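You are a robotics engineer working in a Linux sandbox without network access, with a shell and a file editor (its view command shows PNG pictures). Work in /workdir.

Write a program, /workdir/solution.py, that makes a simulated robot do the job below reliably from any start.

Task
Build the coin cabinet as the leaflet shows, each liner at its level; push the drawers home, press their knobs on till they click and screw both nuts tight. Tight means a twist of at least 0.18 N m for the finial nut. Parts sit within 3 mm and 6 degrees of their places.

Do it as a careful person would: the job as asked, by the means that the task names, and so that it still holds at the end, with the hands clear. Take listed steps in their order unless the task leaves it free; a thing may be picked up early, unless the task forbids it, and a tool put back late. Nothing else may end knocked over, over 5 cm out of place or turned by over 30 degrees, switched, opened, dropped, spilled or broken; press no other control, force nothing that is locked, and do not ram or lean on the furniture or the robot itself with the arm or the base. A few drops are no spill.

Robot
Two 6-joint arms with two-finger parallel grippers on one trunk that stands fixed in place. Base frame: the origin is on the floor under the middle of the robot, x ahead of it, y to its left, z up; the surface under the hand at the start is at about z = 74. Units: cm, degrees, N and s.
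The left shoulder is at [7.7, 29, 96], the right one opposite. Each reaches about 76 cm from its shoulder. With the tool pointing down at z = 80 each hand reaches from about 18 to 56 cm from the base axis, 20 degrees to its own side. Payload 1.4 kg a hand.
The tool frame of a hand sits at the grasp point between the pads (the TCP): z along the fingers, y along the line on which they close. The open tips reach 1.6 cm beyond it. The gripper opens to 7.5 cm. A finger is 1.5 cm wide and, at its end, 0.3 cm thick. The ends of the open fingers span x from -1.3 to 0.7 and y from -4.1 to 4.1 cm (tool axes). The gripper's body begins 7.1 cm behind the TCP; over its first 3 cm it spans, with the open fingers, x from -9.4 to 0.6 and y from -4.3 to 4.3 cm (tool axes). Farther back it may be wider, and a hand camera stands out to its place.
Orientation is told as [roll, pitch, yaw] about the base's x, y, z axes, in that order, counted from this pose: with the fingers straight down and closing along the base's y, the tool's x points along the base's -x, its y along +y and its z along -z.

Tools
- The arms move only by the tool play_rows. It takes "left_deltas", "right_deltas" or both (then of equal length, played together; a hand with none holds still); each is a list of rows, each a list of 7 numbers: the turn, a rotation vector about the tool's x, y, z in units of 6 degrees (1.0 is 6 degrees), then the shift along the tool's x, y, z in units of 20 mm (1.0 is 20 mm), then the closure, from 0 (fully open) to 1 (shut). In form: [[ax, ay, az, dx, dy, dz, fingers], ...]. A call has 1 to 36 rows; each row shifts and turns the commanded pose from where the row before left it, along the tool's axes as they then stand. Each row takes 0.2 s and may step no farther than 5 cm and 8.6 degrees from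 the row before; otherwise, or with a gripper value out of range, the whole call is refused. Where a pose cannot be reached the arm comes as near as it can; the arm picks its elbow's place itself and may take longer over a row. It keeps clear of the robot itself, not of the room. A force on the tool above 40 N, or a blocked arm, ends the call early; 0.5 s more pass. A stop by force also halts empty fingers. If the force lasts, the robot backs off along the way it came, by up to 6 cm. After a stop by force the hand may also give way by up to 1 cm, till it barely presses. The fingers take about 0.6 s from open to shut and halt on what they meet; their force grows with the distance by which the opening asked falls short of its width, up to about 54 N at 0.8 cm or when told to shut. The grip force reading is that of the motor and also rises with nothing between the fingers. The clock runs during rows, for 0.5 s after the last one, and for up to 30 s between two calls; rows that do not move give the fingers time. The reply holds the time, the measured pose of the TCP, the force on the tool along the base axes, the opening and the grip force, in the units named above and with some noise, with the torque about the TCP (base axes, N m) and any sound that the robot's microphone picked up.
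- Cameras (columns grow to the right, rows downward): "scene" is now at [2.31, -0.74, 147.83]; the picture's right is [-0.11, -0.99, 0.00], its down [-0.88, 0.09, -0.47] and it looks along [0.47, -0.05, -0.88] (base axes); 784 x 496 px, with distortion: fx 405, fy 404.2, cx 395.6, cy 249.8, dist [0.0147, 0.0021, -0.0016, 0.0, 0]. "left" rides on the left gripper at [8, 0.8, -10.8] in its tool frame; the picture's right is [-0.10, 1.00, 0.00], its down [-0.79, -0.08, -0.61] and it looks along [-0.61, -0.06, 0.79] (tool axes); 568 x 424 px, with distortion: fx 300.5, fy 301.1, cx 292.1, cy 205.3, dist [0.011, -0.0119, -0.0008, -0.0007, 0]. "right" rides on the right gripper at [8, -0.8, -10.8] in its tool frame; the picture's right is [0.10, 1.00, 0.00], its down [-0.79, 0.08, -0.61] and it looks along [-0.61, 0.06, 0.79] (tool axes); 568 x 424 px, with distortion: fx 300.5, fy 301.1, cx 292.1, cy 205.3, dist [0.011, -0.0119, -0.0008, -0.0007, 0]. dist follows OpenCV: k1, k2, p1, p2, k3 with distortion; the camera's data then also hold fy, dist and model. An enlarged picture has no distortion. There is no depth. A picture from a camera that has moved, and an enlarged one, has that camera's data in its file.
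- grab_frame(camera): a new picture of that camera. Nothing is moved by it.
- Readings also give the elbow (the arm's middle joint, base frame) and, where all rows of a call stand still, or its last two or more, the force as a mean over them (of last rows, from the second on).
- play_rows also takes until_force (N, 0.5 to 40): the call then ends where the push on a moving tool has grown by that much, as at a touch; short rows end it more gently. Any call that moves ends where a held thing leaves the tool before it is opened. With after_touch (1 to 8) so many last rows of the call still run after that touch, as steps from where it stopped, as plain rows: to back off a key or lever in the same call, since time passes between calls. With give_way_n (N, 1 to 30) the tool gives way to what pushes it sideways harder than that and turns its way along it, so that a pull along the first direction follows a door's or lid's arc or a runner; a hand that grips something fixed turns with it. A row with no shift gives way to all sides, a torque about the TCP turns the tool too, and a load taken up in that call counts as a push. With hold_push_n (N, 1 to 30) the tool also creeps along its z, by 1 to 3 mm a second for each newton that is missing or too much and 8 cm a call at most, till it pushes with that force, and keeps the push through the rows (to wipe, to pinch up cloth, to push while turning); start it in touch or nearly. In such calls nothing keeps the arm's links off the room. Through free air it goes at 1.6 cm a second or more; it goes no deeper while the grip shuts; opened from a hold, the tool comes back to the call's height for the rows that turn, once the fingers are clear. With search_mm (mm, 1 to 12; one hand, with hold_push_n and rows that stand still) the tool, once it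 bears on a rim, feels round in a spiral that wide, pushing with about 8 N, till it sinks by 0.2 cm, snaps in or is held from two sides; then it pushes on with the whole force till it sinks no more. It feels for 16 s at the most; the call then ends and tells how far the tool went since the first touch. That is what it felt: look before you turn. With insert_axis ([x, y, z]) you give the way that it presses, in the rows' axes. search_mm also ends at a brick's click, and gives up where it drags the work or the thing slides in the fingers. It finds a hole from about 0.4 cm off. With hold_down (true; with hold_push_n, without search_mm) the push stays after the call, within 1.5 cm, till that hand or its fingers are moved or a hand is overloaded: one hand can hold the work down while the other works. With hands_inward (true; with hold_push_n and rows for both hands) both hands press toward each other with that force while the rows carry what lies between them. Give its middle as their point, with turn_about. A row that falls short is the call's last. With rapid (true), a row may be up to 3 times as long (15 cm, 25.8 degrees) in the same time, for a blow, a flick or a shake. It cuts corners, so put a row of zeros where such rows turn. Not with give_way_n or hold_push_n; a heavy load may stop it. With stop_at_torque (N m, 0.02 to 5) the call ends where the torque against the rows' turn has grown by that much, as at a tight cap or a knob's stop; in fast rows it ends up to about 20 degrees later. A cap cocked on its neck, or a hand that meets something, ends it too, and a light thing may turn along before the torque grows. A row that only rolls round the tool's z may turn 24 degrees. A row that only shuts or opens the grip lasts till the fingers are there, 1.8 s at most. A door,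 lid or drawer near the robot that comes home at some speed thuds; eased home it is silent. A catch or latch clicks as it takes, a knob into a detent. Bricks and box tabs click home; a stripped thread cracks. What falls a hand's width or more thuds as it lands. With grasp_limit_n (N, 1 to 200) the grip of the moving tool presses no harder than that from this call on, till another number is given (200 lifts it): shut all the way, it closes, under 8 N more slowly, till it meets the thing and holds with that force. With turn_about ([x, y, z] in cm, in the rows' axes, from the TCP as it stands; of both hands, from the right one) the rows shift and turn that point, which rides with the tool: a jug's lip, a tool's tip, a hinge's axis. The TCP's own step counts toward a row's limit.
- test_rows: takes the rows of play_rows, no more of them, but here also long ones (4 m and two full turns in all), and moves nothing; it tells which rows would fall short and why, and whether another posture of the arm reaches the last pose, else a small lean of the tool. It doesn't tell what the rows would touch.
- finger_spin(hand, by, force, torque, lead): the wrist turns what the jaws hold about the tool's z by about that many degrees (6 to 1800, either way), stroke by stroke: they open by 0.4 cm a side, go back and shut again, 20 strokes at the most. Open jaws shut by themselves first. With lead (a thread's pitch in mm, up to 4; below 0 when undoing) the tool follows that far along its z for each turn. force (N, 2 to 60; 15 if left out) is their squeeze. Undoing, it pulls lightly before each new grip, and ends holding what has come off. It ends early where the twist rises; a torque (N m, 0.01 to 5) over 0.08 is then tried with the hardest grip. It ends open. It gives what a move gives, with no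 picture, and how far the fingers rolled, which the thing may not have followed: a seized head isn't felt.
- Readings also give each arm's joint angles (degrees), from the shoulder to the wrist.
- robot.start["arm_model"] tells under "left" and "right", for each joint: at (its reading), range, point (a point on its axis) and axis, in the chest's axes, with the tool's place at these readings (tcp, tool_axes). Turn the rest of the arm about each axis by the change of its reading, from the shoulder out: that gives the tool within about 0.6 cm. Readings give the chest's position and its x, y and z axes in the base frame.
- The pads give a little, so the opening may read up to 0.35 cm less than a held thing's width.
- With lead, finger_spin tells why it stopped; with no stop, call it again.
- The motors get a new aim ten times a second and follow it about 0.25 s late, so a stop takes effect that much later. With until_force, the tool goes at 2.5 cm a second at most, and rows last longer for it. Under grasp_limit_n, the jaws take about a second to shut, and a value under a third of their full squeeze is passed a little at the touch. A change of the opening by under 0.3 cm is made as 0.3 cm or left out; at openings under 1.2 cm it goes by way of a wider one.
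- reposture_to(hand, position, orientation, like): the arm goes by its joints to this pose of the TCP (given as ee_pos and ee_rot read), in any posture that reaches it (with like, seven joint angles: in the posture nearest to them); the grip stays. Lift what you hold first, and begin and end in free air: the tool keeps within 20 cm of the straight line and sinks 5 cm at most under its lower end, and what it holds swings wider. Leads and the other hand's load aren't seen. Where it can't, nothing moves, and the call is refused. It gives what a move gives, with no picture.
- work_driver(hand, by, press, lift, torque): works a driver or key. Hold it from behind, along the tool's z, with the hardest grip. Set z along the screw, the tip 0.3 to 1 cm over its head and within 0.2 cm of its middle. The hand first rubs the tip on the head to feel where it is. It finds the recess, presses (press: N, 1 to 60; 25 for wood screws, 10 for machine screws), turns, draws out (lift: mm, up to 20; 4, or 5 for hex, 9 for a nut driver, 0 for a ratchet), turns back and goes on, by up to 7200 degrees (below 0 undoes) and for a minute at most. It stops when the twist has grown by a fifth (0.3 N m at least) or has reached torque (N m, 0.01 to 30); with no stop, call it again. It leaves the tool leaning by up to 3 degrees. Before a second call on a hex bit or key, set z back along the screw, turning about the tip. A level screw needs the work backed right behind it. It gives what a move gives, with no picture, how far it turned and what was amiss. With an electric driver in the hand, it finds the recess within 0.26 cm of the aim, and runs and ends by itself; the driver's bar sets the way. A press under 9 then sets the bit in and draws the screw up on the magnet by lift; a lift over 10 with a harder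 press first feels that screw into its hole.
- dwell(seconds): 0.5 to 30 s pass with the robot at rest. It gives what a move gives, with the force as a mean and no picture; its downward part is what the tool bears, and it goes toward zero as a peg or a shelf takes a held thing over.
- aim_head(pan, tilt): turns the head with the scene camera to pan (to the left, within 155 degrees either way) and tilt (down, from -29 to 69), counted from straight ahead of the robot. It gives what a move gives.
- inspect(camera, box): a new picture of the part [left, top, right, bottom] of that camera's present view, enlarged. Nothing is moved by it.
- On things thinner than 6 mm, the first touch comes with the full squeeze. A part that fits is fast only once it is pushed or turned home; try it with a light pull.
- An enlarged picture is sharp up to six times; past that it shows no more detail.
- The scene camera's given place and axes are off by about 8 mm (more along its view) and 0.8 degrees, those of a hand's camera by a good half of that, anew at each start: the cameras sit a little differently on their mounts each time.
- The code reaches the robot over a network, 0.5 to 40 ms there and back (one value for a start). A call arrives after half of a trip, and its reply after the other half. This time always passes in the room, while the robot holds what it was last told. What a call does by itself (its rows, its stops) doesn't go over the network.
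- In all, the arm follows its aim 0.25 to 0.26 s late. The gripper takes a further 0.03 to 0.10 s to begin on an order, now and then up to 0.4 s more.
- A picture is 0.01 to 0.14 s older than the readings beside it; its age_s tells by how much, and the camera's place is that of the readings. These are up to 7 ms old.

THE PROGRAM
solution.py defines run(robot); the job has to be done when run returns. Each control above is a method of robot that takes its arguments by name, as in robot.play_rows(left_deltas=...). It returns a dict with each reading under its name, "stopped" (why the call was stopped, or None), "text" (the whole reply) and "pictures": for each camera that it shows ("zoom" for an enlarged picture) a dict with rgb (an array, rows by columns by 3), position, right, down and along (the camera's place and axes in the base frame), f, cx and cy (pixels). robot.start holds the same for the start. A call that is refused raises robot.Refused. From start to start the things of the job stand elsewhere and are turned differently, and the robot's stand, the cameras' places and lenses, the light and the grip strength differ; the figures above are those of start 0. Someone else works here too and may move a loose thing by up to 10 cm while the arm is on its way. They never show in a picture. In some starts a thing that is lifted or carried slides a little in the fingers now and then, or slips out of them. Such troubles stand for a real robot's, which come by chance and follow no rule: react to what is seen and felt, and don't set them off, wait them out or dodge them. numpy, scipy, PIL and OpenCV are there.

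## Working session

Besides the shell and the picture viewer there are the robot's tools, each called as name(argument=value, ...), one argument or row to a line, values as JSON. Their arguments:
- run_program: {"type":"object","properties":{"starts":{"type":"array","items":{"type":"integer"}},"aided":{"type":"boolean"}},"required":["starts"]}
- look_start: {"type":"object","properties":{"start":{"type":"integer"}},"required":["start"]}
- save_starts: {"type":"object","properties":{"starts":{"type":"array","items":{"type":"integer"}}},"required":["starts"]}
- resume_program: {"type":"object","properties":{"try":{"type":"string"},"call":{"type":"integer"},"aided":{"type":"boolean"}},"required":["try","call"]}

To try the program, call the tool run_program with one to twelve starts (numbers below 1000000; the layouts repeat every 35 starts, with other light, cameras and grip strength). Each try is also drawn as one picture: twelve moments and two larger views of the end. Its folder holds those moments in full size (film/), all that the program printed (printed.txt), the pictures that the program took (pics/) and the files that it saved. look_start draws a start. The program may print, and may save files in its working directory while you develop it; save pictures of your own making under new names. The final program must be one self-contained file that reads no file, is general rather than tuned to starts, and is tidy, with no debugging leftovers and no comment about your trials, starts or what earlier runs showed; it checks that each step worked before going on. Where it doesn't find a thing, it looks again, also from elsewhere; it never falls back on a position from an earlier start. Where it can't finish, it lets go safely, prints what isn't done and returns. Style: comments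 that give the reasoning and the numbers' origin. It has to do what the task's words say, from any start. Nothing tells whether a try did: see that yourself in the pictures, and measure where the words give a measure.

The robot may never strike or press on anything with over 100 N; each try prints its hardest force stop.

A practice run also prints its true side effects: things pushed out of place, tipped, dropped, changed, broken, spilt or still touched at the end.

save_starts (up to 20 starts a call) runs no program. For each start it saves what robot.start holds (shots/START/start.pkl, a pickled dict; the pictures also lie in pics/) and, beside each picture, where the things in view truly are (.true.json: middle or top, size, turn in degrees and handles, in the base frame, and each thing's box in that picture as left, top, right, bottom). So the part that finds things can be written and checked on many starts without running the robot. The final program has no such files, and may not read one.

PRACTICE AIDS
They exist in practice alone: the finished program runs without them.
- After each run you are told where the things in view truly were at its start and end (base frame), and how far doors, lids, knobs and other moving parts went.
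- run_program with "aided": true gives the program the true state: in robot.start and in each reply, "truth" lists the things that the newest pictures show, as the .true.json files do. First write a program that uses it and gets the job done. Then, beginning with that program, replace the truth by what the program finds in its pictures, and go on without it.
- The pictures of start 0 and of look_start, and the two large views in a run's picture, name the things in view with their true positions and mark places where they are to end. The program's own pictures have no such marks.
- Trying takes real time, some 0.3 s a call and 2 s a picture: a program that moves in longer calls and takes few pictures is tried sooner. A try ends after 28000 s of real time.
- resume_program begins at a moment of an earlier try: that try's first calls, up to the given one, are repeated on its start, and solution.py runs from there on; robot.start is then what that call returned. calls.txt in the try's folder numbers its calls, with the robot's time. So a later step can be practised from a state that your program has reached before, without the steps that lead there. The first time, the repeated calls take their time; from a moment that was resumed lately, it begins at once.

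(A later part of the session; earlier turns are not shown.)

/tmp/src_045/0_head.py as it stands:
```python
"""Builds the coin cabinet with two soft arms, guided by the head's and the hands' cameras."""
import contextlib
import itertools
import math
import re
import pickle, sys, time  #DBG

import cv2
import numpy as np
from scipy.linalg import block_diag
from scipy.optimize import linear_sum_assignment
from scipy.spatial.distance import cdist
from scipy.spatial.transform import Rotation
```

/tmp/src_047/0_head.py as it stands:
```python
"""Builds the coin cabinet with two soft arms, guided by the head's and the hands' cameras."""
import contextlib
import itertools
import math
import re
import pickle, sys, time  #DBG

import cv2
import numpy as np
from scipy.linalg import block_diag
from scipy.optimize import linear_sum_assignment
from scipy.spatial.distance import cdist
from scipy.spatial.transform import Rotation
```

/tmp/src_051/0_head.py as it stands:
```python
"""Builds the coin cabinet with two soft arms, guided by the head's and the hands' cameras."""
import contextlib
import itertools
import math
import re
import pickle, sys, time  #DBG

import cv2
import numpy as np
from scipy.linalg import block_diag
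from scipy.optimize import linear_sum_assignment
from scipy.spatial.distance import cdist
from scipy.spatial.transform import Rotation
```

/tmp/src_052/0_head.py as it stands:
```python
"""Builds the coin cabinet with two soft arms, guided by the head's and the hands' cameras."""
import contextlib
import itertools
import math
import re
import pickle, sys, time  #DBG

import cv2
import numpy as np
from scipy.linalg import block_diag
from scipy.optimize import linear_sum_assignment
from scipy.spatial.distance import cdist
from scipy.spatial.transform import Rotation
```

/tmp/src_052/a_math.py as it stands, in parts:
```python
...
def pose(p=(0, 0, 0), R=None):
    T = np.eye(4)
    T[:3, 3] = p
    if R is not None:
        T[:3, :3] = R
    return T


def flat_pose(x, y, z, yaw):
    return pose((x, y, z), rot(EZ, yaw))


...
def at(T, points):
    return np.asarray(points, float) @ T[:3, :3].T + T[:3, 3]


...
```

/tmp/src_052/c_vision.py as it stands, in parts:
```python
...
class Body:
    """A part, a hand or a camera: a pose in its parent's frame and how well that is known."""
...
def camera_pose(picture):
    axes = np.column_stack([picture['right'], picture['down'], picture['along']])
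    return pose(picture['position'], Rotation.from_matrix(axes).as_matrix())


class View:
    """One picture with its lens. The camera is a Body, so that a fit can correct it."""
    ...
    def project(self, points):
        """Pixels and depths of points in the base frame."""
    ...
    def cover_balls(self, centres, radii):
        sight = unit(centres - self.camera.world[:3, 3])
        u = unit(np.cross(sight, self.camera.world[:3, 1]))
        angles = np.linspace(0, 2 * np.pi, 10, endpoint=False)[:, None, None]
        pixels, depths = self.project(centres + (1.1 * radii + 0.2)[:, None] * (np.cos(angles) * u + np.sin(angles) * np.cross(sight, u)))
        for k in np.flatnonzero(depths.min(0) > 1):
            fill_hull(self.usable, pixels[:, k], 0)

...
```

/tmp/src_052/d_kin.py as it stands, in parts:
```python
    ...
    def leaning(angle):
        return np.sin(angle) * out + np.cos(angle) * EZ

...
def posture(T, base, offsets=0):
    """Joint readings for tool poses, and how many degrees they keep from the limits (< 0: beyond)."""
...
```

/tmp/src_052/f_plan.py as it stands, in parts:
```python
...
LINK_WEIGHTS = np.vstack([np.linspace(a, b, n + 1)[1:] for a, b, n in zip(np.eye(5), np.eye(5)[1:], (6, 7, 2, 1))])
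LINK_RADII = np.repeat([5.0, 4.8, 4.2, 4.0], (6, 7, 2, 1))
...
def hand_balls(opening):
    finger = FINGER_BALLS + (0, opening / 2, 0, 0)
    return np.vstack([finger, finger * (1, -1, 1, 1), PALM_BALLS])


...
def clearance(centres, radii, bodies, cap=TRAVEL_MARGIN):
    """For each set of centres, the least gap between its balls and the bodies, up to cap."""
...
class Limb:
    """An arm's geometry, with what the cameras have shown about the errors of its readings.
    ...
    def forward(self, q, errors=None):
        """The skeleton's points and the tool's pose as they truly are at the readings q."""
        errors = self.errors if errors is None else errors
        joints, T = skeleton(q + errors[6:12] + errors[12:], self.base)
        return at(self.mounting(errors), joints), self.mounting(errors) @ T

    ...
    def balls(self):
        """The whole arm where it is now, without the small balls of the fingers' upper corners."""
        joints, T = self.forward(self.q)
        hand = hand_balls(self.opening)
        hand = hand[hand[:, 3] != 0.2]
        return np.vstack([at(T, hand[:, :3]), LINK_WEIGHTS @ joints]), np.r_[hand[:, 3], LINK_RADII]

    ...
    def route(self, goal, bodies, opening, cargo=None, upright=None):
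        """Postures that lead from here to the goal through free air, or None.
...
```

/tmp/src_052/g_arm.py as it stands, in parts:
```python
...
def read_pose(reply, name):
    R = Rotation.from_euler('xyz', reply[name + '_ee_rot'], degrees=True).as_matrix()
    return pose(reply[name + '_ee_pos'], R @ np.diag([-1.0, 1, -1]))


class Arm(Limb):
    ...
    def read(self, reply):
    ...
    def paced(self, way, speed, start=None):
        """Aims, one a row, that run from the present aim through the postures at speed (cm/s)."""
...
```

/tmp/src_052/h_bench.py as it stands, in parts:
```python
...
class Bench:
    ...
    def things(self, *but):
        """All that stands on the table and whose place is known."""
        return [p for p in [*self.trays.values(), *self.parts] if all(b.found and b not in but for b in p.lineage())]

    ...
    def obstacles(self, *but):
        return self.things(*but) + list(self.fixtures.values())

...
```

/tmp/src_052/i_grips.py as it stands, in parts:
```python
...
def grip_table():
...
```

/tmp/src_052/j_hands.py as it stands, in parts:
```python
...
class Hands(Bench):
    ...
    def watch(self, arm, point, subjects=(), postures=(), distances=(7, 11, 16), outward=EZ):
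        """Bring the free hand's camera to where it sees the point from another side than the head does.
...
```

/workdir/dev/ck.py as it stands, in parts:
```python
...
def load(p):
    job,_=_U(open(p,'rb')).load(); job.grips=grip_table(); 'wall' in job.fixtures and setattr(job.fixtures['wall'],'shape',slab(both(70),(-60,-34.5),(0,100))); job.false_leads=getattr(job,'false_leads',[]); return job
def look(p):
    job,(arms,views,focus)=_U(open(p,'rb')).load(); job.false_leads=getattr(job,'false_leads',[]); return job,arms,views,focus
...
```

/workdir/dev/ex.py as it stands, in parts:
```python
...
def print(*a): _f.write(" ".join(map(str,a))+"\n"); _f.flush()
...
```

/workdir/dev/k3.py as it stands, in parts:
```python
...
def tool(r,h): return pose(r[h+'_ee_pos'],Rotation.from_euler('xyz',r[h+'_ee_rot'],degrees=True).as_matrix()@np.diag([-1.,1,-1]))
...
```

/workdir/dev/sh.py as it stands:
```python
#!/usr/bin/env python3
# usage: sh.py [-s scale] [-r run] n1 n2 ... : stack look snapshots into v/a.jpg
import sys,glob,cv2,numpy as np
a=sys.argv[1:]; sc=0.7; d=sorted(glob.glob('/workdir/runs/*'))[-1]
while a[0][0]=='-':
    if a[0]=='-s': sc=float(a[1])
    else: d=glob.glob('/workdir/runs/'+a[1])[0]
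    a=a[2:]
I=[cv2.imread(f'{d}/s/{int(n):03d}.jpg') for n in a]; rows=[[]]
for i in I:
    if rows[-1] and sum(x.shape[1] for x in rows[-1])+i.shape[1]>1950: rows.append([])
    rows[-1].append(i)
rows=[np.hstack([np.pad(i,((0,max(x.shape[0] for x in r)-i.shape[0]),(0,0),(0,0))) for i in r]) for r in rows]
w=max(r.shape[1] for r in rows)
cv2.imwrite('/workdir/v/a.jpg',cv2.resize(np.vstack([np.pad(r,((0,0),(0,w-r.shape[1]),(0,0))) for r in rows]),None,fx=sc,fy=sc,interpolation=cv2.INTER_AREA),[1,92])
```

View /workdir/runs/052_start56/film.png

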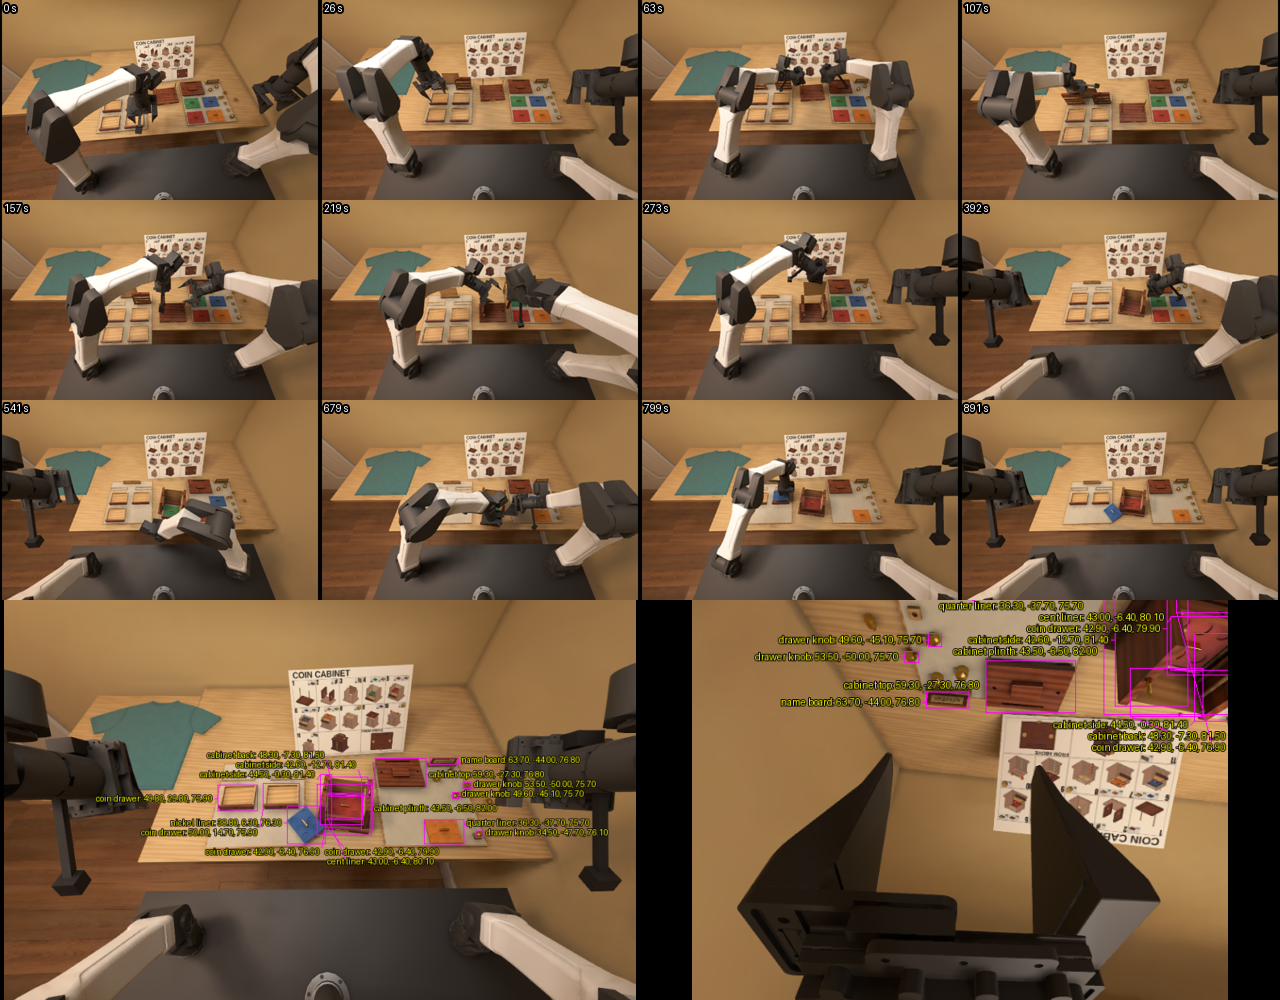

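```bash
cd /workdir; grep -n "leant" runs/0*/dbg.txt | cut -d: -f1 | uniq -c; sed -n 670,671p runs/052_start56/dbg.txt; sed -n 645,660p runs/052_start56/calls.txt | cut -c1-250; ls runs/052_start56/film; cat src/d_kin.py; cat dev/prelude.py
```

```text
      2 runs/025_start0/dbg.txt
      1 runs/047_start36/dbg.txt
     14 runs/052_start56/dbg.txt
      REPLY play_rows None {'right hand out of reach, approached as far as the arm can': 'row 17 (row 17: the arm would meet the other arm; short by 1.8 cm and 1.0 degrees)', 'the right forearm leant on something, up to 9 N': ''}
      REPLY play_rows None {'the right forearm leant on something, up to 9 N': ''}
645 793.1 s play_rows
646 799.4 s play_rows
647 800.9 s play_rows
648 805.0 s play_rows
649 807.5 s play_rows
650 808.2 s play_rows
651 809.0 s play_rows
652 809.7 s play_rows
653 812.8 s play_rows
654 816.1 s play_rows
655 816.1 s grab_frame
656 816.2 s inspect
657 816.2 s inspect
658 816.2 s inspect
659 816.2 s inspect
660 816.3 s inspect
00_0s.png
01_26s.png
02_63s.png
03_107s.png
04_157s.png
05_219s.png
06_273s.png
07_392s.png
08_541s.png
09_679s.png
10_799s.png
11_891s.png
# ---------------------------------------------------------------------------
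# The arm's geometry, reduced from robot.start["arm_model"]. Joint vectors here are
# (azimuth, shoulder, elbow, wrist pitch, wrist yaw, roll) in degrees, the last two
# counted from a straight wrist with the camera under it. All functions take many at once.
# ---------------------------------------------------------------------------
SHOULDER_OUT, UPPER_ARM, FOREARM, FOREARM_BEND, WRIST_LINK = 2.0, 26.4, 25.22, 13.76, 7.4
TCP_FROM_WRIST = np.array([4.4, 0.0, 16.64])
JOINT_LOW = np.array([-100, -88, 2, -88, -88, -118.0])
JOINT_HIGH = np.array([100, 118, 175, 88, 88, 118.0])


def skeleton(q, base):
    """Shoulder, elbow, forearm's end, wrist centre and wrist motor as (..., 5, 3), and the tool's pose."""
    azimuth, shoulder, elbow, pitch, yaw, roll = np.moveaxis(np.radians(q), -1, 0)[..., None]
    out = np.cos(azimuth) * EX + np.sin(azimuth) * EY
    across = np.cos(azimuth) * EY - np.sin(azimuth) * EX

    def leaning(angle):
        return np.sin(angle) * out + np.cos(angle) * EZ

    link, under = leaning(shoulder + elbow + pitch), leaning(shoulder + elbow + pitch + np.pi / 2)
    steps = [base + SHOULDER_OUT * out, UPPER_ARM * leaning(shoulder),
             FOREARM * leaning(shoulder + elbow - math.radians(FOREARM_BEND)), WRIST_LINK * link, -4.5 * under]
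    joints = np.cumsum(np.stack(steps, -2), -2)
    z = np.cos(yaw) * link + np.sin(yaw) * across
    side = np.cos(yaw) * across - np.sin(yaw) * link
    T = np.zeros(np.shape(q)[:-1] + (4, 4))
    T[..., :3, 0] = np.cos(roll) * under + np.sin(roll) * side
    T[..., :3, 1] = np.cos(roll) * side - np.sin(roll) * under
    T[..., :3, 2] = z
    T[..., :3, 3] = joints[..., 3, :] + T[..., :3, :3] @ TCP_FROM_WRIST
    T[..., 3, 3] = 1
    return joints, T


def posture(T, base, offsets=0):
    """Joint readings for tool poses, and how many degrees they keep from the limits (< 0: beyond)."""
    x, z = T[..., :3, 0], T[..., :3, 2]
    wrist = T[..., :3, 3] - T[..., :3, :3] @ TCP_FROM_WRIST - base
    azimuth = np.arctan2(wrist[..., 1], wrist[..., 0])
    c, s = np.cos(azimuth), np.sin(azimuth)
    yaw = np.arcsin(np.clip(c * z[..., 1] - s * z[..., 0], -1, 1))
    lean = np.arctan2(c * z[..., 0] + s * z[..., 1], z[..., 2]) % (2 * np.pi)
    x_out, x_across = c * x[..., 0] + s * x[..., 1], c * x[..., 1] - s * x[..., 0]
    x_link = np.sin(lean) * x_out + np.cos(lean) * x[..., 2]
    roll = np.arctan2(np.cos(yaw) * x_across - np.sin(yaw) * x_link, np.cos(lean) * x_out - np.sin(lean) * x[..., 2])
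    r = np.hypot(wrist[..., 0], wrist[..., 1]) - SHOULDER_OUT - WRIST_LINK * np.sin(lean)
    h = wrist[..., 2] - WRIST_LINK * np.cos(lean)
    cos_bend = (r * r + h * h - UPPER_ARM ** 2 - FOREARM ** 2) / (2 * UPPER_ARM * FOREARM)
    bend = np.arccos(np.clip(cos_bend, -1, 1))
    shoulder = np.arctan2(r, h) - np.arctan2(FOREARM * np.sin(bend), UPPER_ARM + FOREARM * np.cos(bend))
    elbow = bend + math.radians(FOREARM_BEND)
    q = np.degrees(np.stack([azimuth, shoulder, elbow, lean - shoulder - elbow, yaw, roll], -1)) - offsets
    slack = np.minimum(q - JOINT_LOW, JOINT_HIGH - q).min(-1)
    # Near full stretch a centimetre of reach counts like 5 degrees of a joint.
    return q, np.minimum(slack, 5 * (UPPER_ARM + FOREARM - np.hypot(r, h)))


def line(A, B, step=1.0, angle=5.0):
    """Poses from A (left out) straight to B, no farther apart than step (cm) and angle."""
    distance, turned = apart(A, B)
    n = max(1, math.ceil(distance / step), math.ceil(turned / angle))
    d = gap(B, A)
    return [nudged(A, d * i / n) for i in range(1, n + 1)]
import os, traceback, glob, copy
np.set_printoptions(precision=2, suppress=True, linewidth=200)
_log = open('dbg.txt', 'w'); _t0 = time.time(); _snaps = [0]
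def log(*a):
    _log.write(' '.join(map(str, a)) + '\n'); _log.flush()
def _draw(view, bodies, blockers):
    im = view.rgb[..., ::-1].copy(); im[view.usable == 0] = im[view.usable == 0] // 4 * 3 + np.uint8([40, 0, 0])
    for b in bodies:
        t = Trace(view, b, blockers, 4)
        if not t.count: continue
        way, w = t.match(1.0)
        for p, a, c in zip(t.pixels, way, w):
            cv2.circle(im, tuple(int(v) for v in np.rint(p * 16)), 12, (0, 255, 0) if abs(a) < 1.2 and c > 0.15 else (255, 0, 255), -1, cv2.LINE_AA, 4)
    return im
def snap(views, seen, things):
    _snaps[0] += 1
    if SNAPS:
        os.makedirs('s', exist_ok=True)
        ims = [_draw(v, seen, things) for v in views]; h = max(i.shape[0] for i in ims)
        cv2.imwrite('s/%03d.jpg' % _snaps[0], np.hstack([np.pad(i, ((0, h - i.shape[0]), (0, 0), (0, 0))) for i in ims]), [1, 88])
    return '#%d c%d' % (_snaps[0], _R.calls)
class Counted:
    def __init__(s, robot): s.r = robot; s.calls = 0; s.start = robot.start; s.Refused = robot.Refused; s.last = None
    def __getattr__(s, name):
        f = getattr(s.r, name)
        def call(**k):
            out = f(**k); s.calls += 1
            if name not in ('grab_frame', 'inspect'):
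                s.last = out
                extra = {n: v for n, v in out.items() if n not in s.start and not n.endswith('mean force') and n not in ('truth',) and 'joints allow' not in n and n != 'stops so far'}
                if out['stopped'] or extra: log('      REPLY', name, out['stopped'], extra)
            elif 'heard' in out or 'snap' in str(out.get('text')): log('      REPLY', name, out.get('heard'), 'in text' * ('snap' in str(out.get('text'))))
            return out
        return call
class _P(pickle.Pickler):
    def persistent_id(s, o):
        if isinstance(o, Counted): return 'robot'
        for k, v in SHAPES.items():
            if o is v: return 'shape ' + k
        if isinstance(o, Body) or isinstance(o, Shape) or isinstance(o, Limb) or isinstance(o, View) or isinstance(o, Bench): pass
    def reducer_override(s, o):
        if isinstance(o, type) and globals().get(o.__name__) is o and o.__module__ == __name__: return _cls, (o.__name__,)
        if isinstance(o, View): return _view, (cv2.imencode('.jpg', o.rgb, [1, 97])[1], cv2.imencode('.png', o.usable)[1]), {k: v for k, v in o.__dict__.items() if k not in ('rgb', 'tone', 'usable')}
        return NotImplemented
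import types
_m = types.ModuleType('_devmod'); sys.modules['_devmod'] = _m
def _cls(name): return globals()[name]
_cls.__module__ = '_devmod'; _m._cls = _cls
def _view(rgb, usable):
    v = View.__new__(View); v.rgb = cv2.imdecode(rgb, 1); v.usable = cv2.imdecode(usable, 0)
    v.tone = np.log(cv2.GaussianBlur(v.rgb.astype(np.float32), (0, 0), 0.7) + 25.0); return v
_view.__module__ = '_devmod'; _m._view = _view
def dump(job, *args):
    if SNAPS:
        os.makedirs('s', exist_ok=True); keep = job.grips; job.grips = None
        _P(open('s/%03d.pkl' % (_snaps[0] + 1), 'wb')).dump((job, args)); job.grips = keep
class _U(pickle.Unpickler):
    def persistent_load(s, k): return _R if k == 'robot' else SHAPES[k[6:]]
def checkpoint(job, name):
    keep = job.grips, getattr(job, 'views', None); job.grips = job.views = None
    _P(open('ck_%s.pkl' % name.replace(' ', '_'), 'wb')).dump((job, _R.calls))
    job.grips, job.views = keep
    log('=== CHECKPOINT', name, 'call', _R.calls, 'real %.0f' % (time.time() - _t0), 't', _R.last and _R.last['t'])
def dev_job(robot):
    global _R
    _R = Counted(robot)
    if not RESUME: return Job(_R), None
    job, _R.calls = _U(open(RESUME, 'rb')).load(); job.grips = grip_table()
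    job.fixtures['wall'].shape = slab(both(70), (-60, -34.5), (0, 100))
    job.link = Link(_R)
    for a in job.arms:
        a.link = job.link; a.taboos = []; a.shyness = getattr(a, 'shyness', 0.0)
    job.fixtures['plate'].shape = slab(*PLATE); job.false_leads = getattr(job, 'false_leads', [])
    if not hasattr(job, 'homes'):
        job.note_trays()
        for h, t in zip(job.holders, job.trays.values()): h.T, h.parent = np.eye(4), t
    return job, RESTEP or os.path.basename(RESUME)[3:-4].replace('_', ' ')
```

```bash
cd /workdir; cat > /tmp/t.py <<'E'
exec(open('dev/ck.py').read())
J,arms,views,focus=look('runs/052_start56/s/066.pkl'); J.grips=grip_table()
L,R=J.arms; L.taboos=[];R.taboos=[]
L.q=np.array([-23,56,63,59,-3,67.]); L.tool.T=L.forward(L.q)[1]; L.opening=.4
print(R.q, L.forward(L.q)[0])
p=J.liners['blue']; d=J.drawers[2]; print(d.T[:3,3])
p.T=flat_pose(50.59,14.65,77.9,1)
goals=[]
J.travel=lambda a,q,must=True: goals.append(q) or True
R.open_to=lambda *a:None
J.watch(R,np.array([50.59,14.65,76.06]),[p,d],[L.q])
g=goals[0]; print(g.round(), R.forward(g)[0], R.forward(g)[1][:3,3])
way=R.route(g,J.obstacles(),7.5); print(way.round())
aims=np.vstack([R.q]+[R.paced([b],18,a) for a,b in zip(way,way[1:])])
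th,sz=L.balls()
for i,q in enumerate(aims):
    j,T=R.forward(q); h=hand_balls(7.5); c=np.vstack([at(T,h[:,:3]),LINK_WEIGHTS@j]); r=np.r_[h[:,3],LINK_RADII]
    D=cdist(c,th)-sz-r[:,None]; a,b=np.unravel_index(D.argmin(),D.shape)
    Dl=D[len(h):]; a2,b2=np.unravel_index(Dl.argmin(),Dl.shape)
    print(i,q.round(),'%.1f'%D.min(),a-len(h),b-len(th)+16,c[a].round(),'| links %.1f'%Dl.min(),a2,b2-len(th)+16,'cab %.1f'%clearance((LINK_WEIGHTS@j)[None],LINK_RADII,J.things(),20)[0])
E
python3 /tmp/t.py; ls runs/052_start56/pics | sed -n '/^65[0-9]_\|^66[0-9]_\|^67/p' | head -30
```

```text
[-10.29 -29.99  94.72  80.18   0.74  -0.48] [[  8.81  28.8   95.98]
 [ 28.87  20.09 110.76]
 [ 51.26  10.52 104.19]
 [ 51.3   10.55  96.79]
 [ 55.44   8.77  96.81]]
[45.65 14.53 74.86]
 watch right from [-22.46  -7.53   5.42] sine 0.68 [np.float64(0.64), np.float64(0.44)]
[ 66.  58.  73.  13. -50.  10.] [[  8.56 -28.33  95.79]
 [ 17.01  -7.52 109.66]
 [ 25.88  12.82  97.67]
 [ 27.57  16.49  91.47]
 [ 28.99  19.99  93.93]] [40.43 13.38 80.46]
[[-10. -30.  95.  80.   1.  -0.]
 [ 62.  26.  98.  32. -42.  14.]
 [ 67.  36.  95.  20. -44.  13.]
 [ 66.  58.  73.  13. -50.  10.]]
0 [-10. -30.  95.  80.   1.  -0.] 40.9 -163 10 [ 29. -29. 121.] | links 45.4 1 4 cab 20.0
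1 [ -8. -28.  95.  78.  -1.   0.] 39.9 -157 10 [ 32. -27. 121.] | links 45.4 0 4 cab 20.0
2 [ -3. -24.  95.  75.  -4.   1.] 37.7 -157 10 [ 34. -26. 120.] | links 43.5 14 8 cab 20.0
3 [  3. -20.  95.  71.  -7.   2.] 34.6 -157 11 [ 36. -24. 118.] | links 40.5 15 9 cab 20.0
4 [  9. -15.  96.  67. -11.   3.] 31.2 -157 11 [ 39. -21. 117.] | links 37.0 15 10 cab 20.0
5 [ 14. -11.  96.  64. -14.   4.] 27.6 -157 12 [ 40. -18. 115.] | links 33.2 15 10 cab 20.0
6 [ 19.  -7.  96.  60. -17.   5.] 24.0 -157 12 [ 41. -15. 113.] | links 29.3 15 10 cab 20.0
7 [ 24.  -3.  96.  57. -20.   6.] 20.4 -157 12 [ 42. -12. 111.] | links 25.4 15 10 cab 20.0
8 [ 29.   1.  96.  54. -23.   7.] 16.9 -150 11 [ 42.  -9. 110.] | links 21.5 15 10 cab 20.0
9 [ 34.   4.  97.  50. -26.   8.] 13.5 -150 11 [ 42.  -5. 108.] | links 17.7 15 10 cab 20.0
10 [ 39.   8.  97.  47. -28.   9.] 10.5 -150 11 [ 42.  -2. 106.] | links 14.1 15 9 cab 20.0
11 [ 43.  12.  97.  44. -31.  10.] 8.1 -150 10 [ 41.   1. 104.] | links 10.6 15 9 cab 20.0
12 [ 48.  15.  97.  41. -34.  11.] 6.5 -150 10 [ 39.   4. 102.] | links 7.6 15 8 cab 20.0
13 [ 52.  18.  97.  38. -36.  12.] 5.0 15 8 [ 33.   4. 110.] | links 5.0 15 8 cab 18.0
14 [ 56.  22.  98.  35. -39.  13.] 3.2 15 7 [ 31.   6. 108.] | links 3.2 15 7 cab 18.0
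15 [ 60.  24.  98.  33. -41.  13.] 2.6 15 7 [ 29.   8. 106.] | links 2.6 15 7 cab 17.0
16 [ 62.  26.  98.  32. -42.  14.] 2.6 15 6 [ 28.   9. 105.] | links 2.6 15 6 cab 17.0
17 [ 62.  28.  97.  30. -42.  13.] 2.4 15 6 [ 28.  10. 105.] | links 2.4 15 6 cab 17.0
18 [ 64.  31.  96.  26. -43.  13.] 2.4 15 4 [ 27.  12. 103.] | links 2.4 15 4 cab 16.0
19 [ 66.  35.  95.  22. -44.  13.] 2.1 15 4 [ 26.  13. 101.] | links 2.1 15 4 cab 16.0
20 [ 67.  36.  95.  20. -44.  13.] 2.2 15 4 [ 26.  14. 100.] | links 2.2 15 4 cab 16.0
21 [ 67.  39.  93.  19. -45.  12.] 2.1 15 4 [ 26.  14. 100.] | links 2.1 15 4 cab 16.0
22 [ 66.  44.  88.  17. -46.  12.] 2.1 15 3 [27. 16. 98.] | links 2.1 15 3 cab 16.0
23 [ 66.  50.  81.  15. -48.  11.] 3.0 15 3 [28. 18. 97.] | links 3.0 15 3 cab 15.0
24 [ 66.  55.  76.  14. -49.  10.] 3.5 12 3 [26. 12. 99.] | links 3.5 12 3 cab 14.0
25 [ 66.  58.  73.  13. -50.  10.] 3.8 12 3 [26. 13. 98.] | links 3.8 12 3 cab 12.0
653_right.json
653_right.png
654_zoom.json
654_zoom.png
657_right.json
657_right.png
658_zoom.json
658_zoom.png
667_right.json
667_right.png
668_zoom.json
668_zoom.png
670_right.json
670_right.png
671_zoom.json
671_zoom.png
```

```bash
cd /workdir; ls shots | head -50 | tr '\n' ' '; cat > /tmp/t.py <<'E'
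exec(open('dev/ck.py').read())
ims=[]
for s in sys.argv[1:]:
    st=pickle.load(open(f'shots/{s}/start.pkl','rb'))
    pc=st['pictures']['scene']; v=View(pc,Body('h',T=camera_pose(pc)))
    im=cv2.resize(v.rgb[...,::-1].copy(),None,fx=1.5,fy=1.5)
    for name,side in (('left',1),('right',-1)):
        a=Limb(side); a.q=posture(read_pose(st,name),a.base)[0]; print(a.q.round())
        j=a.forward(a.q)[0]; c=LINK_WEIGHTS@j
        px=v.project(c)[0]; d=(c-v.camera.T[:3,3])@v.camera.T[:3,2]
        for p,r,z in zip(px,LINK_RADII,d): cv2.circle(im,tuple(int(x*1.5) for x in p),int(1.5*405*r/z),(0,255,0),1)
    ims.append(im)
cv2.imwrite('v/a.jpg',np.vstack(ims))
E
python3 /tmp/t.py 0 3
```

```text
0 1 10 11 12 13 14 15 16 17 18 19 2 20 21 22 23 24 25 26 27 28 29 3 30 31 32 33 34 4 5 6 7 8 9 [-31.  16.  90.  74.  -0. -31.]
[-30.   6.  92.  82.  -0. -30.]
[-30.  13.  94.  73.  -0. -29.]
[20. 18. 87. 74.  0. 19.]
```

View /workdir/v/a.jpg

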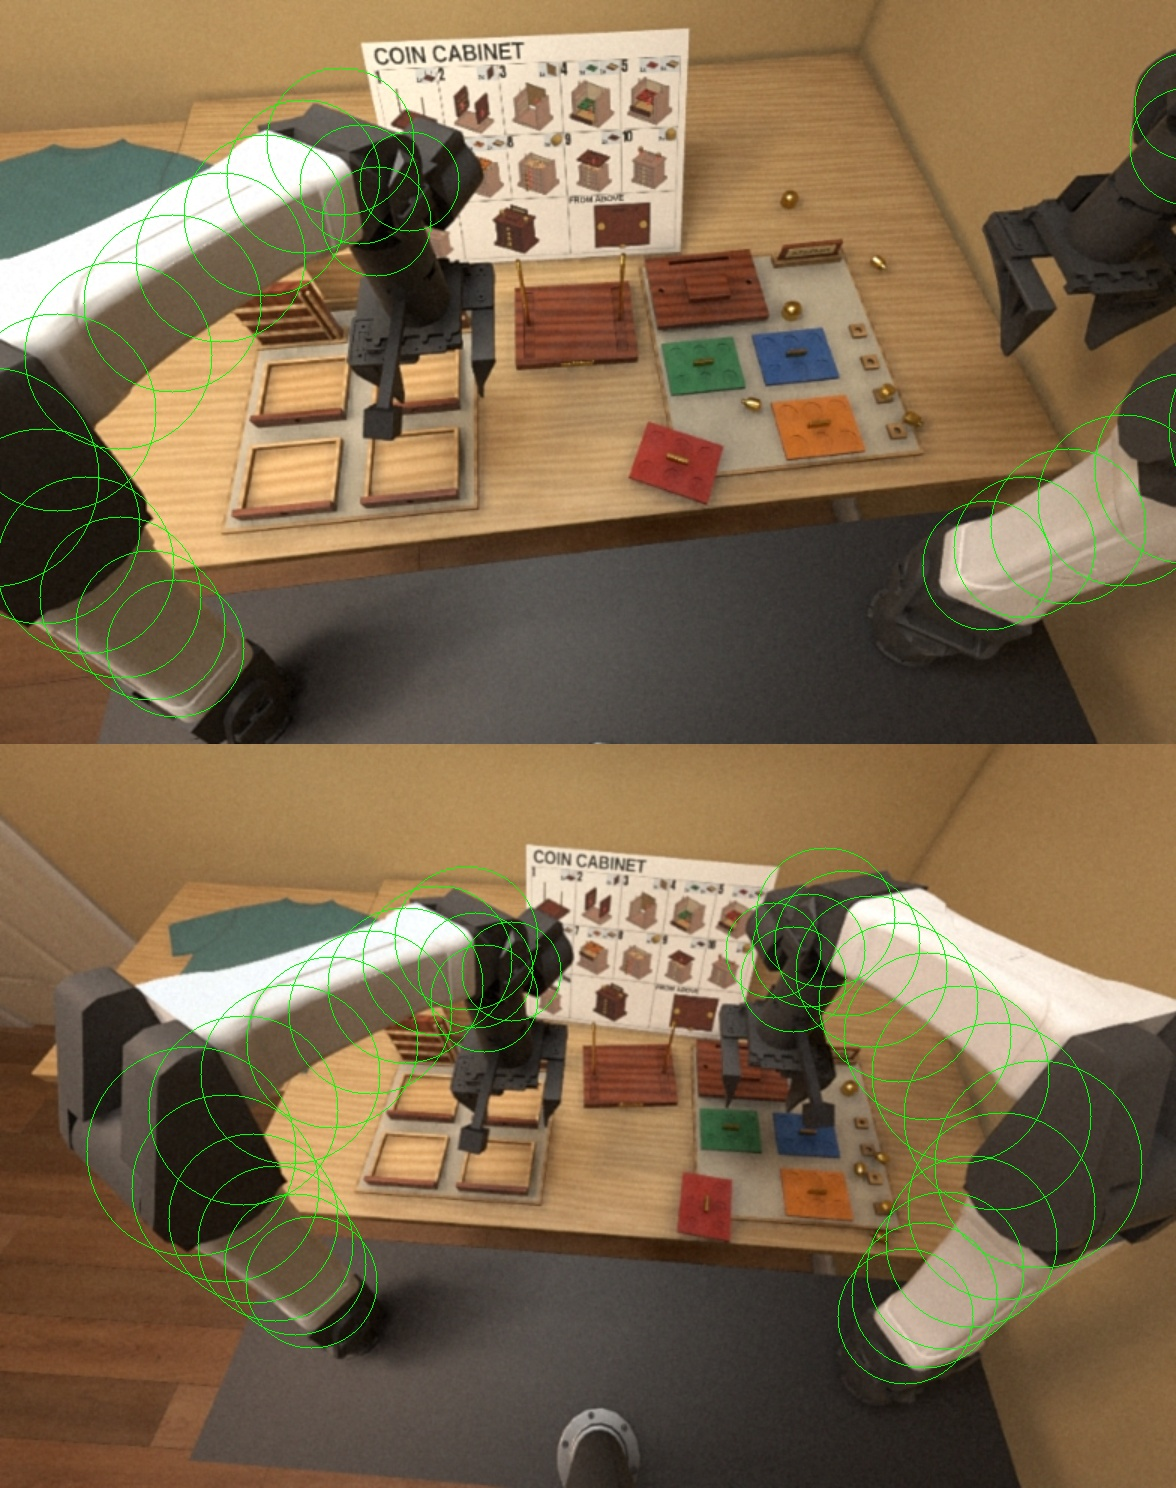

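```bash
cd /workdir; python3 dev/sh.py -r 052_start65 44 50; grep -n "joints" src/*.py | cut -c1-150
```

```text
src/d_kin.py:24:    joints = np.cumsum(np.stack(steps, -2), -2)
src/d_kin.py:31:    T[..., :3, 3] = joints[..., 3, :] + T[..., :3, :3] @ TCP_FROM_WRIST
src/d_kin.py:33:    return joints, T
src/f_plan.py:105:        joints, T = skeleton(q + errors[6:12] + errors[12:], self.base)
src/f_plan.py:106:        return at(self.mounting(errors), joints), self.mounting(errors) @ T
src/f_plan.py:113:        joints, T = self.forward(self.q)
src/f_plan.py:116:        return np.vstack([at(T, hand[:, :3]), LINK_WEIGHTS @ joints]), np.r_[hand[:, 3], LINK_RADII]
src/f_plan.py:120:        joints, T = self.forward(q)
src/f_plan.py:122:        centres, radii = np.hstack([placed(hand, T), LINK_WEIGHTS @ joints]), np.r_[hand[:, 3], LINK_RADII]
src/f_plan.py:125:                       clearance(LINK_WEIGHTS @ joints, LINK_RADII + 2.5, [b for b in bodies if b.name == 'wall'])], 0)
src/g_arm.py:204:        """Creep onto the pose. The joints stick and slip by a millimetre, so this takes a few goes."""
src/i_grips.py:157:    Without bodies only the joints are judged. With them, the most promising pairs are also checked
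src/j_hands.py:236:        # A rod may have slid down in the fingers, so the last stretch goes by feel. After a stop the joints' play comes first.
src/j_hands.py:458:            # While the joints keep moving, their friction cancels out: the spiral needs no lead but the push.
src/j_hands.py:478:        # The joints take up their play on the way down; the last errors go just above the first gate.
src/k_job.py:302:            # The joints' friction would lead the push aside, so the hand is steered back onto the pin's axis.
```

View /workdir/v/a.jpg

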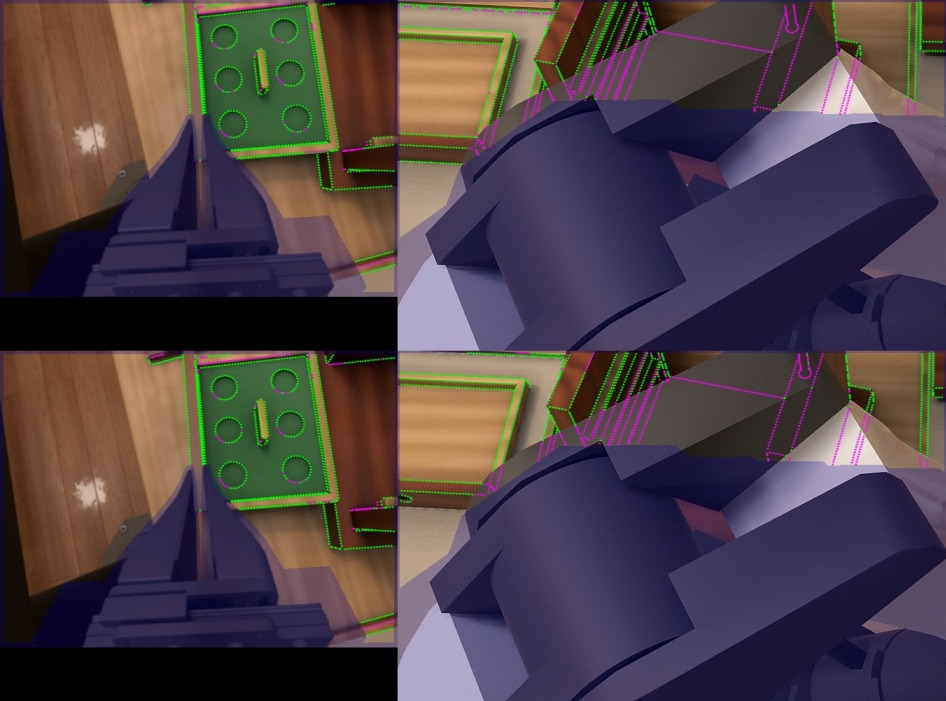

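```bash
cd /workdir; dev/pa <<'E'
@@ d_
<<<<
    """Shoulder, elbow, forearm's end, wrist centre and wrist motor as (..., 5, 3), and the tool's pose."""
====
    """Shoulder, elbow, the forearm's two ends, wrist centre and wrist motor as (..., 6, 3), and the tool's pose."""
>>>>
<<<<
    steps = [base + SHOULDER_OUT * out, UPPER_ARM * leaning(shoulder),
             FOREARM * leaning(shoulder + elbow - math.radians(FOREARM_BEND)), WRIST_LINK * link, -4.5 * under]
====
    steps = [base + SHOULDER_OUT * out, UPPER_ARM * leaning(shoulder), FOREARM_RISE * leaning(shoulder + elbow - np.pi / 2),
             FOREARM_RUN * leaning(shoulder + elbow), WRIST_LINK * link, -4.5 * under]
>>>>
<<<<
joints[..., 3, :] + T
====
joints[..., 4, :] + T
>>>>
<<<<
SHOULDER_OUT, UPPER_ARM, FOREARM, FOREARM_BEND, WRIST_LINK = 2.0, 26.4, 25.22, 13.76, 7.4
====
SHOULDER_OUT, UPPER_ARM, WRIST_LINK = 2.0, 26.4, 7.4
FOREARM_RISE, FOREARM_RUN = 6.0, 24.5       # the forearm is set off from the elbow
FOREARM, FOREARM_BEND = math.hypot(FOREARM_RISE, FOREARM_RUN), math.atan2(FOREARM_RISE, FOREARM_RUN)
>>>>
<<<<
    elbow = bend + math.radians(FOREARM_BEND)
====
    elbow = bend + FOREARM_BEND
>>>>
@@ f_
<<<<
LINK_WEIGHTS = np.vstack([np.linspace(a, b, n + 1)[1:] for a, b, n in zip(np.eye(5), np.eye(5)[1:], (6, 7, 2, 1))])
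LINK_RADII = np.repeat([5.0, 4.8, 4.2, 4.0], (6, 7, 2, 1))
====
LINK_WEIGHTS = np.vstack([np.linspace(a, b, n + 1)[1:] for a, b, n in zip(np.eye(6), np.eye(6)[1:], (6, 2, 7, 2, 1))])
LINK_RADII = np.repeat([5.0, 5.8, 4.8, 4.2, 4.0], (4, 4, 7, 2, 1))
>>>>
E
cat > /tmp/t.py <<'E'
exec(open('dev/ck.py').read())
ims=[]
for s in sys.argv[1:]:
    st=pickle.load(open(f'shots/{s}/start.pkl','rb'))
    pc=st['pictures']['scene']; v=View(pc,Body('h',T=camera_pose(pc)))
    for name,side in (('left',1),('right',-1)):
        a=Limb(side); a.q=posture(read_pose(st,name),a.base)[0]
        v.cover_balls(*a.balls())
    im=v.rgb[...,::-1].copy(); cs=cv2.findContours(v.usable,cv2.RETR_LIST,cv2.CHAIN_APPROX_NONE)[0]; cv2.drawContours(im,cs,-1,(0,255,0),1)
    ims.append(im)
for run,n in (('052_start65',44),):
    J,arms,views,focus=look(f'runs/{run}/s/{n:03d}.pkl'); v=views[-1]; v.usable[:]=255
    for a in J.arms: v.cover_balls(*a.balls())
    im=v.rgb[...,::-1].copy(); cs=cv2.findContours(v.usable,cv2.RETR_LIST,cv2.CHAIN_APPROX_NONE)[0]; cv2.drawContours(im,cs,-1,(0,255,0),2)
    ims.append(cv2.resize(im,(784,496)))
cv2.imwrite('v/a.jpg',np.vstack([np.hstack(ims[:2]),np.hstack(ims[2:4])]))
E
python3 /tmp/t.py 0 3 8; sed -n '/def cover_balls/,/^$/p' src/c_vision.py
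```

```text
    def cover_balls(self, centres, radii):
        sight = unit(centres - self.camera.world[:3, 3])
        u = unit(np.cross(sight, self.camera.world[:3, 1]))
        angles = np.linspace(0, 2 * np.pi, 10, endpoint=False)[:, None, None]
        pixels, depths = self.project(centres + (1.1 * radii + 0.2)[:, None] * (np.cos(angles) * u + np.sin(angles) * np.cross(sight, u)))
        for k in np.flatnonzero(depths.min(0) > 1):
            fill_hull(self.usable, pixels[:, k], 0)
```

View /workdir/v/a.jpg

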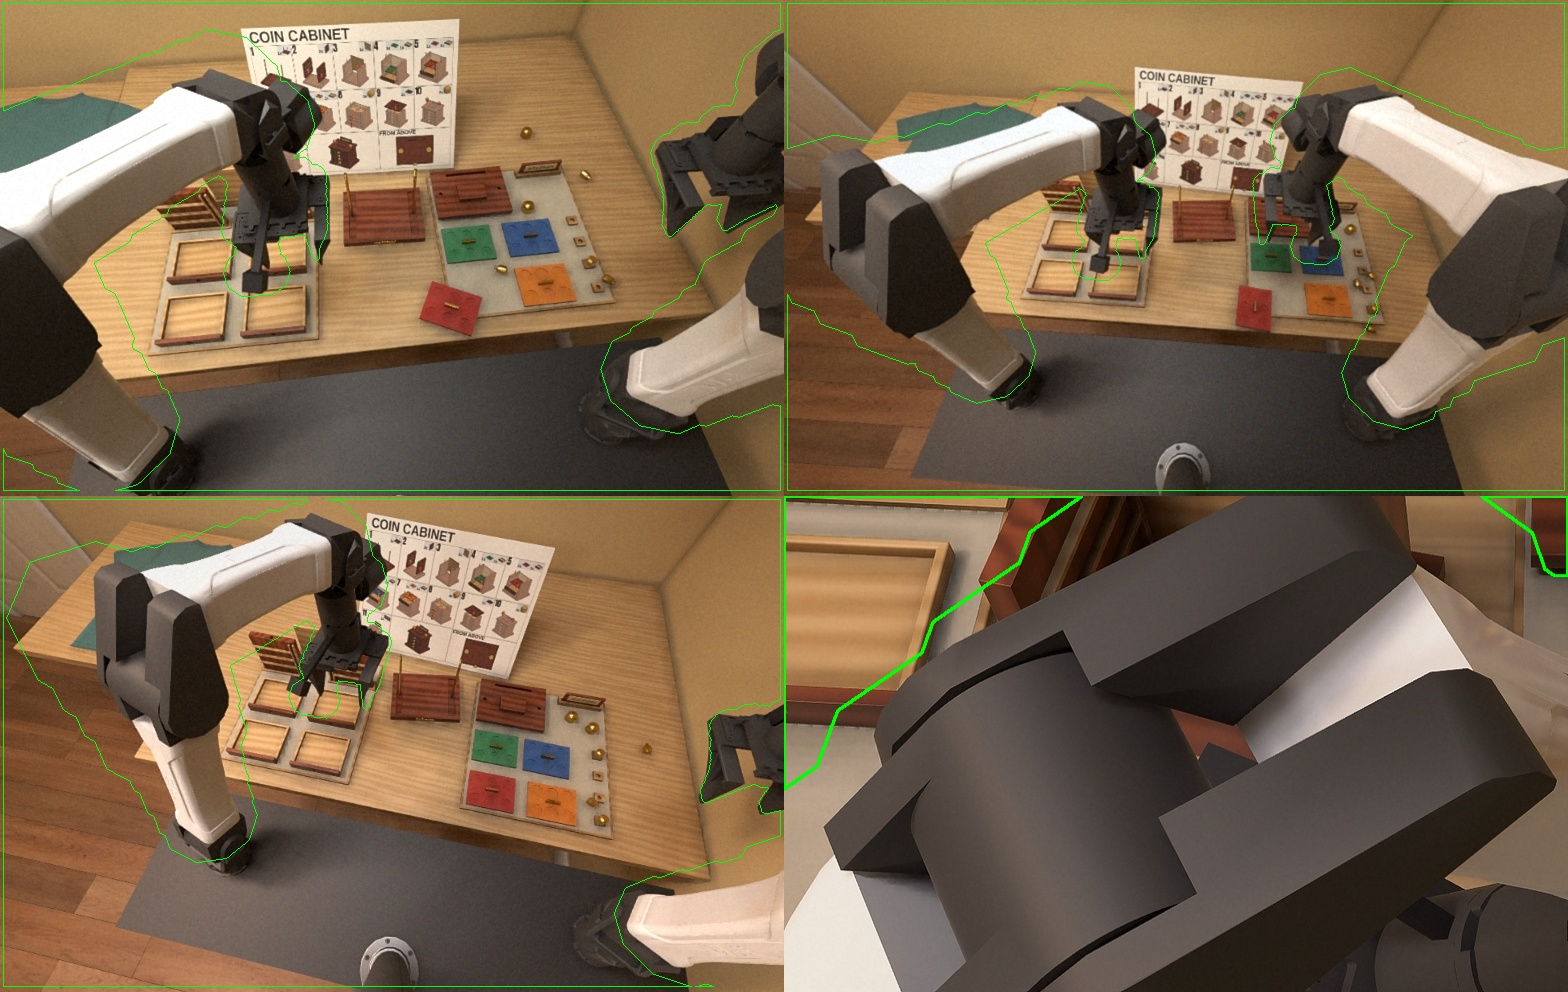

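```bash
cd /workdir; sed -i 's/LINK_RADII = np.repeat(\[5.0, 5.8, 4.8, 4.2, 4.0\], (4, 4, 7, 2, 1))/LINK_RADII = np.repeat([4.8, 5.4, 4.6, 4.2, 4.0], (4, 4, 7, 2, 1))/' src/f_plan.py; cat > /tmp/t.py <<'E'
exec(open('dev/ck.py').read())
J,arms,views,focus=look('runs/052_start56/s/066.pkl'); J.grips=grip_table()
L,R=J.arms; L.taboos=[];R.taboos=[]
for lq in ([-23,56,63,59,-3,67.],[-13,48,77,53,-3,-103.]):
  L.q=np.array(lq); L.tool.T=L.forward(L.q)[1]; L.opening=.4
  way=np.array([[-10,-30,95,80,1,0],[62,26,98,32,-42,14],[67,36,95,20,-44,13],[66,58,73,13,-50,10.]])
  aims=np.vstack([R.q]+[R.paced([b],18,a) for a,b in zip(way,way[1:])])
  th,sz=L.balls()
  for i,q in list(enumerate(aims))[12:]:
    j,T=R.forward(q); h=hand_balls(7.5); c=np.vstack([at(T,h[:,:3]),LINK_WEIGHTS@j]); r=np.r_[h[:,3],LINK_RADII]
    D=cdist(c,th)-sz-r[:,None]; a,b=np.unravel_index(D.argmin(),D.shape)
    print(i,q.round(),'%.1f'%D.min(),a-len(h),b-len(th)+18,c[a].round(),th[b].round())
E
python3 /tmp/t.py; grep -n "leant" runs/047_start36/dbg.txt runs/025_start0/dbg.txt | cut -c1-250
```

```text
12 [ 48.  15.  97.  41. -34.  11.] 6.9 17 10 [ 34.   1. 112.] [ 40.  15. 111.]
13 [ 52.  19.  98.  38. -36.  12.] 5.1 17 10 [ 32.   4. 110.] [ 40.  15. 111.]
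14 [ 57.  22.  98.  35. -39.  13.] 4.4 17 9 [ 30.   6. 108.] [ 37.  17. 113.]
15 [ 60.  25.  98.  33. -41.  14.] 3.2 17 5 [ 29.   8. 106.] [ 29.  20. 111.]
16 [ 62.  26.  98.  32. -42.  14.] 2.8 17 5 [ 27.   9. 105.] [ 29.  20. 111.]
17 [ 63.  28.  98.  30. -42.  14.] 2.6 17 5 [ 27.  10. 104.] [ 29.  20. 111.]
18 [ 64.  31.  97.  26. -43.  14.] 2.0 17 4 [ 26.  12. 103.] [ 26.  22. 108.]
19 [ 66.  34.  96.  22. -44.  13.] 1.6 17 4 [ 26.  13. 101.] [ 26.  22. 108.]
20 [ 67.  36.  95.  20. -44.  13.] 1.6 17 4 [ 25.  14. 101.] [ 26.  22. 108.]
21 [ 67.  38.  93.  19. -45.  13.] 1.5 17 4 [ 26.  15. 100.] [ 26.  22. 108.]
22 [ 67.  43.  88.  18. -46.  12.] 1.7 17 4 [27. 16. 99.] [ 26.  22. 108.]
23 [ 66.  50.  81.  16. -48.  11.] 2.9 17 4 [28. 18. 97.] [ 26.  22. 108.]
24 [ 66.  55.  76.  14. -49.  10.] 3.2 14 4 [25. 12. 99.] [ 26.  22. 108.]
25 [ 66.  58.  73.  13. -50.  10.] 3.6 14 4 [26. 13. 98.] [ 26.  22. 108.]
12 [ 48.  15.  97.  41. -34.  11.] 11.0 -171 -1 [ 39.   2. 101.] [51.  6. 93.]
13 [ 52.  19.  98.  38. -36.  12.] 10.7 -171 -1 [38.  4. 99.] [51.  6. 93.]
14 [ 57.  22.  98.  35. -39.  13.] 9.8 17 5 [ 30.   6. 108.] [ 28.  25. 114.]
15 [ 60.  25.  98.  33. -41.  14.] 8.5 17 5 [ 29.   8. 106.] [ 28.  25. 114.]
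16 [ 62.  26.  98.  32. -42.  14.] 7.8 17 4 [ 27.   9. 105.] [ 25.  25. 111.]
17 [ 63.  28.  98.  30. -42.  14.] 7.3 17 4 [ 27.  10. 104.] [ 25.  25. 111.]
18 [ 64.  31.  97.  26. -43.  14.] 6.5 17 4 [ 26.  12. 103.] [ 25.  25. 111.]
19 [ 66.  34.  96.  22. -44.  13.] 6.1 17 4 [ 26.  13. 101.] [ 25.  25. 111.]
20 [ 67.  36.  95.  20. -44.  13.] 6.0 17 3 [ 25.  14. 101.] [ 22.  26. 108.]
21 [ 67.  38.  93.  19. -45.  13.] 5.7 17 3 [ 26.  15. 100.] [ 22.  26. 108.]
22 [ 67.  43.  88.  18. -46.  12.] 5.6 17 3 [27. 16. 99.] [ 22.  26. 108.]
23 [ 66.  50.  81.  16. -48.  11.] 6.1 17 3 [28. 18. 97.] [ 22.  26. 108.]
24 [ 66.  55.  76.  14. -49.  10.] 5.4 -104 -12 [41. 12. 87.] [47. 15. 88.]
25 [ 66.  58.  73.  13. -50.  10.] 4.8 -83 -12 [40. 14. 89.] [47. 15. 88.]
runs/047_start36/dbg.txt:1142:      REPLY play_rows None {'the right forearm leant on something, up to 9 N': ''}
runs/025_start0/dbg.txt:481:      REPLY play_rows None {'the right forearm leant on something, up to 27 N': ''}
runs/025_start0/dbg.txt:485:      REPLY play_rows stopped in row 3 (right hand): the arm was blocked (forearm on something outside); the commanded pose is now the measured one {'the right forearm leant on something, up to 36 N': '', 'hardest press of
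```

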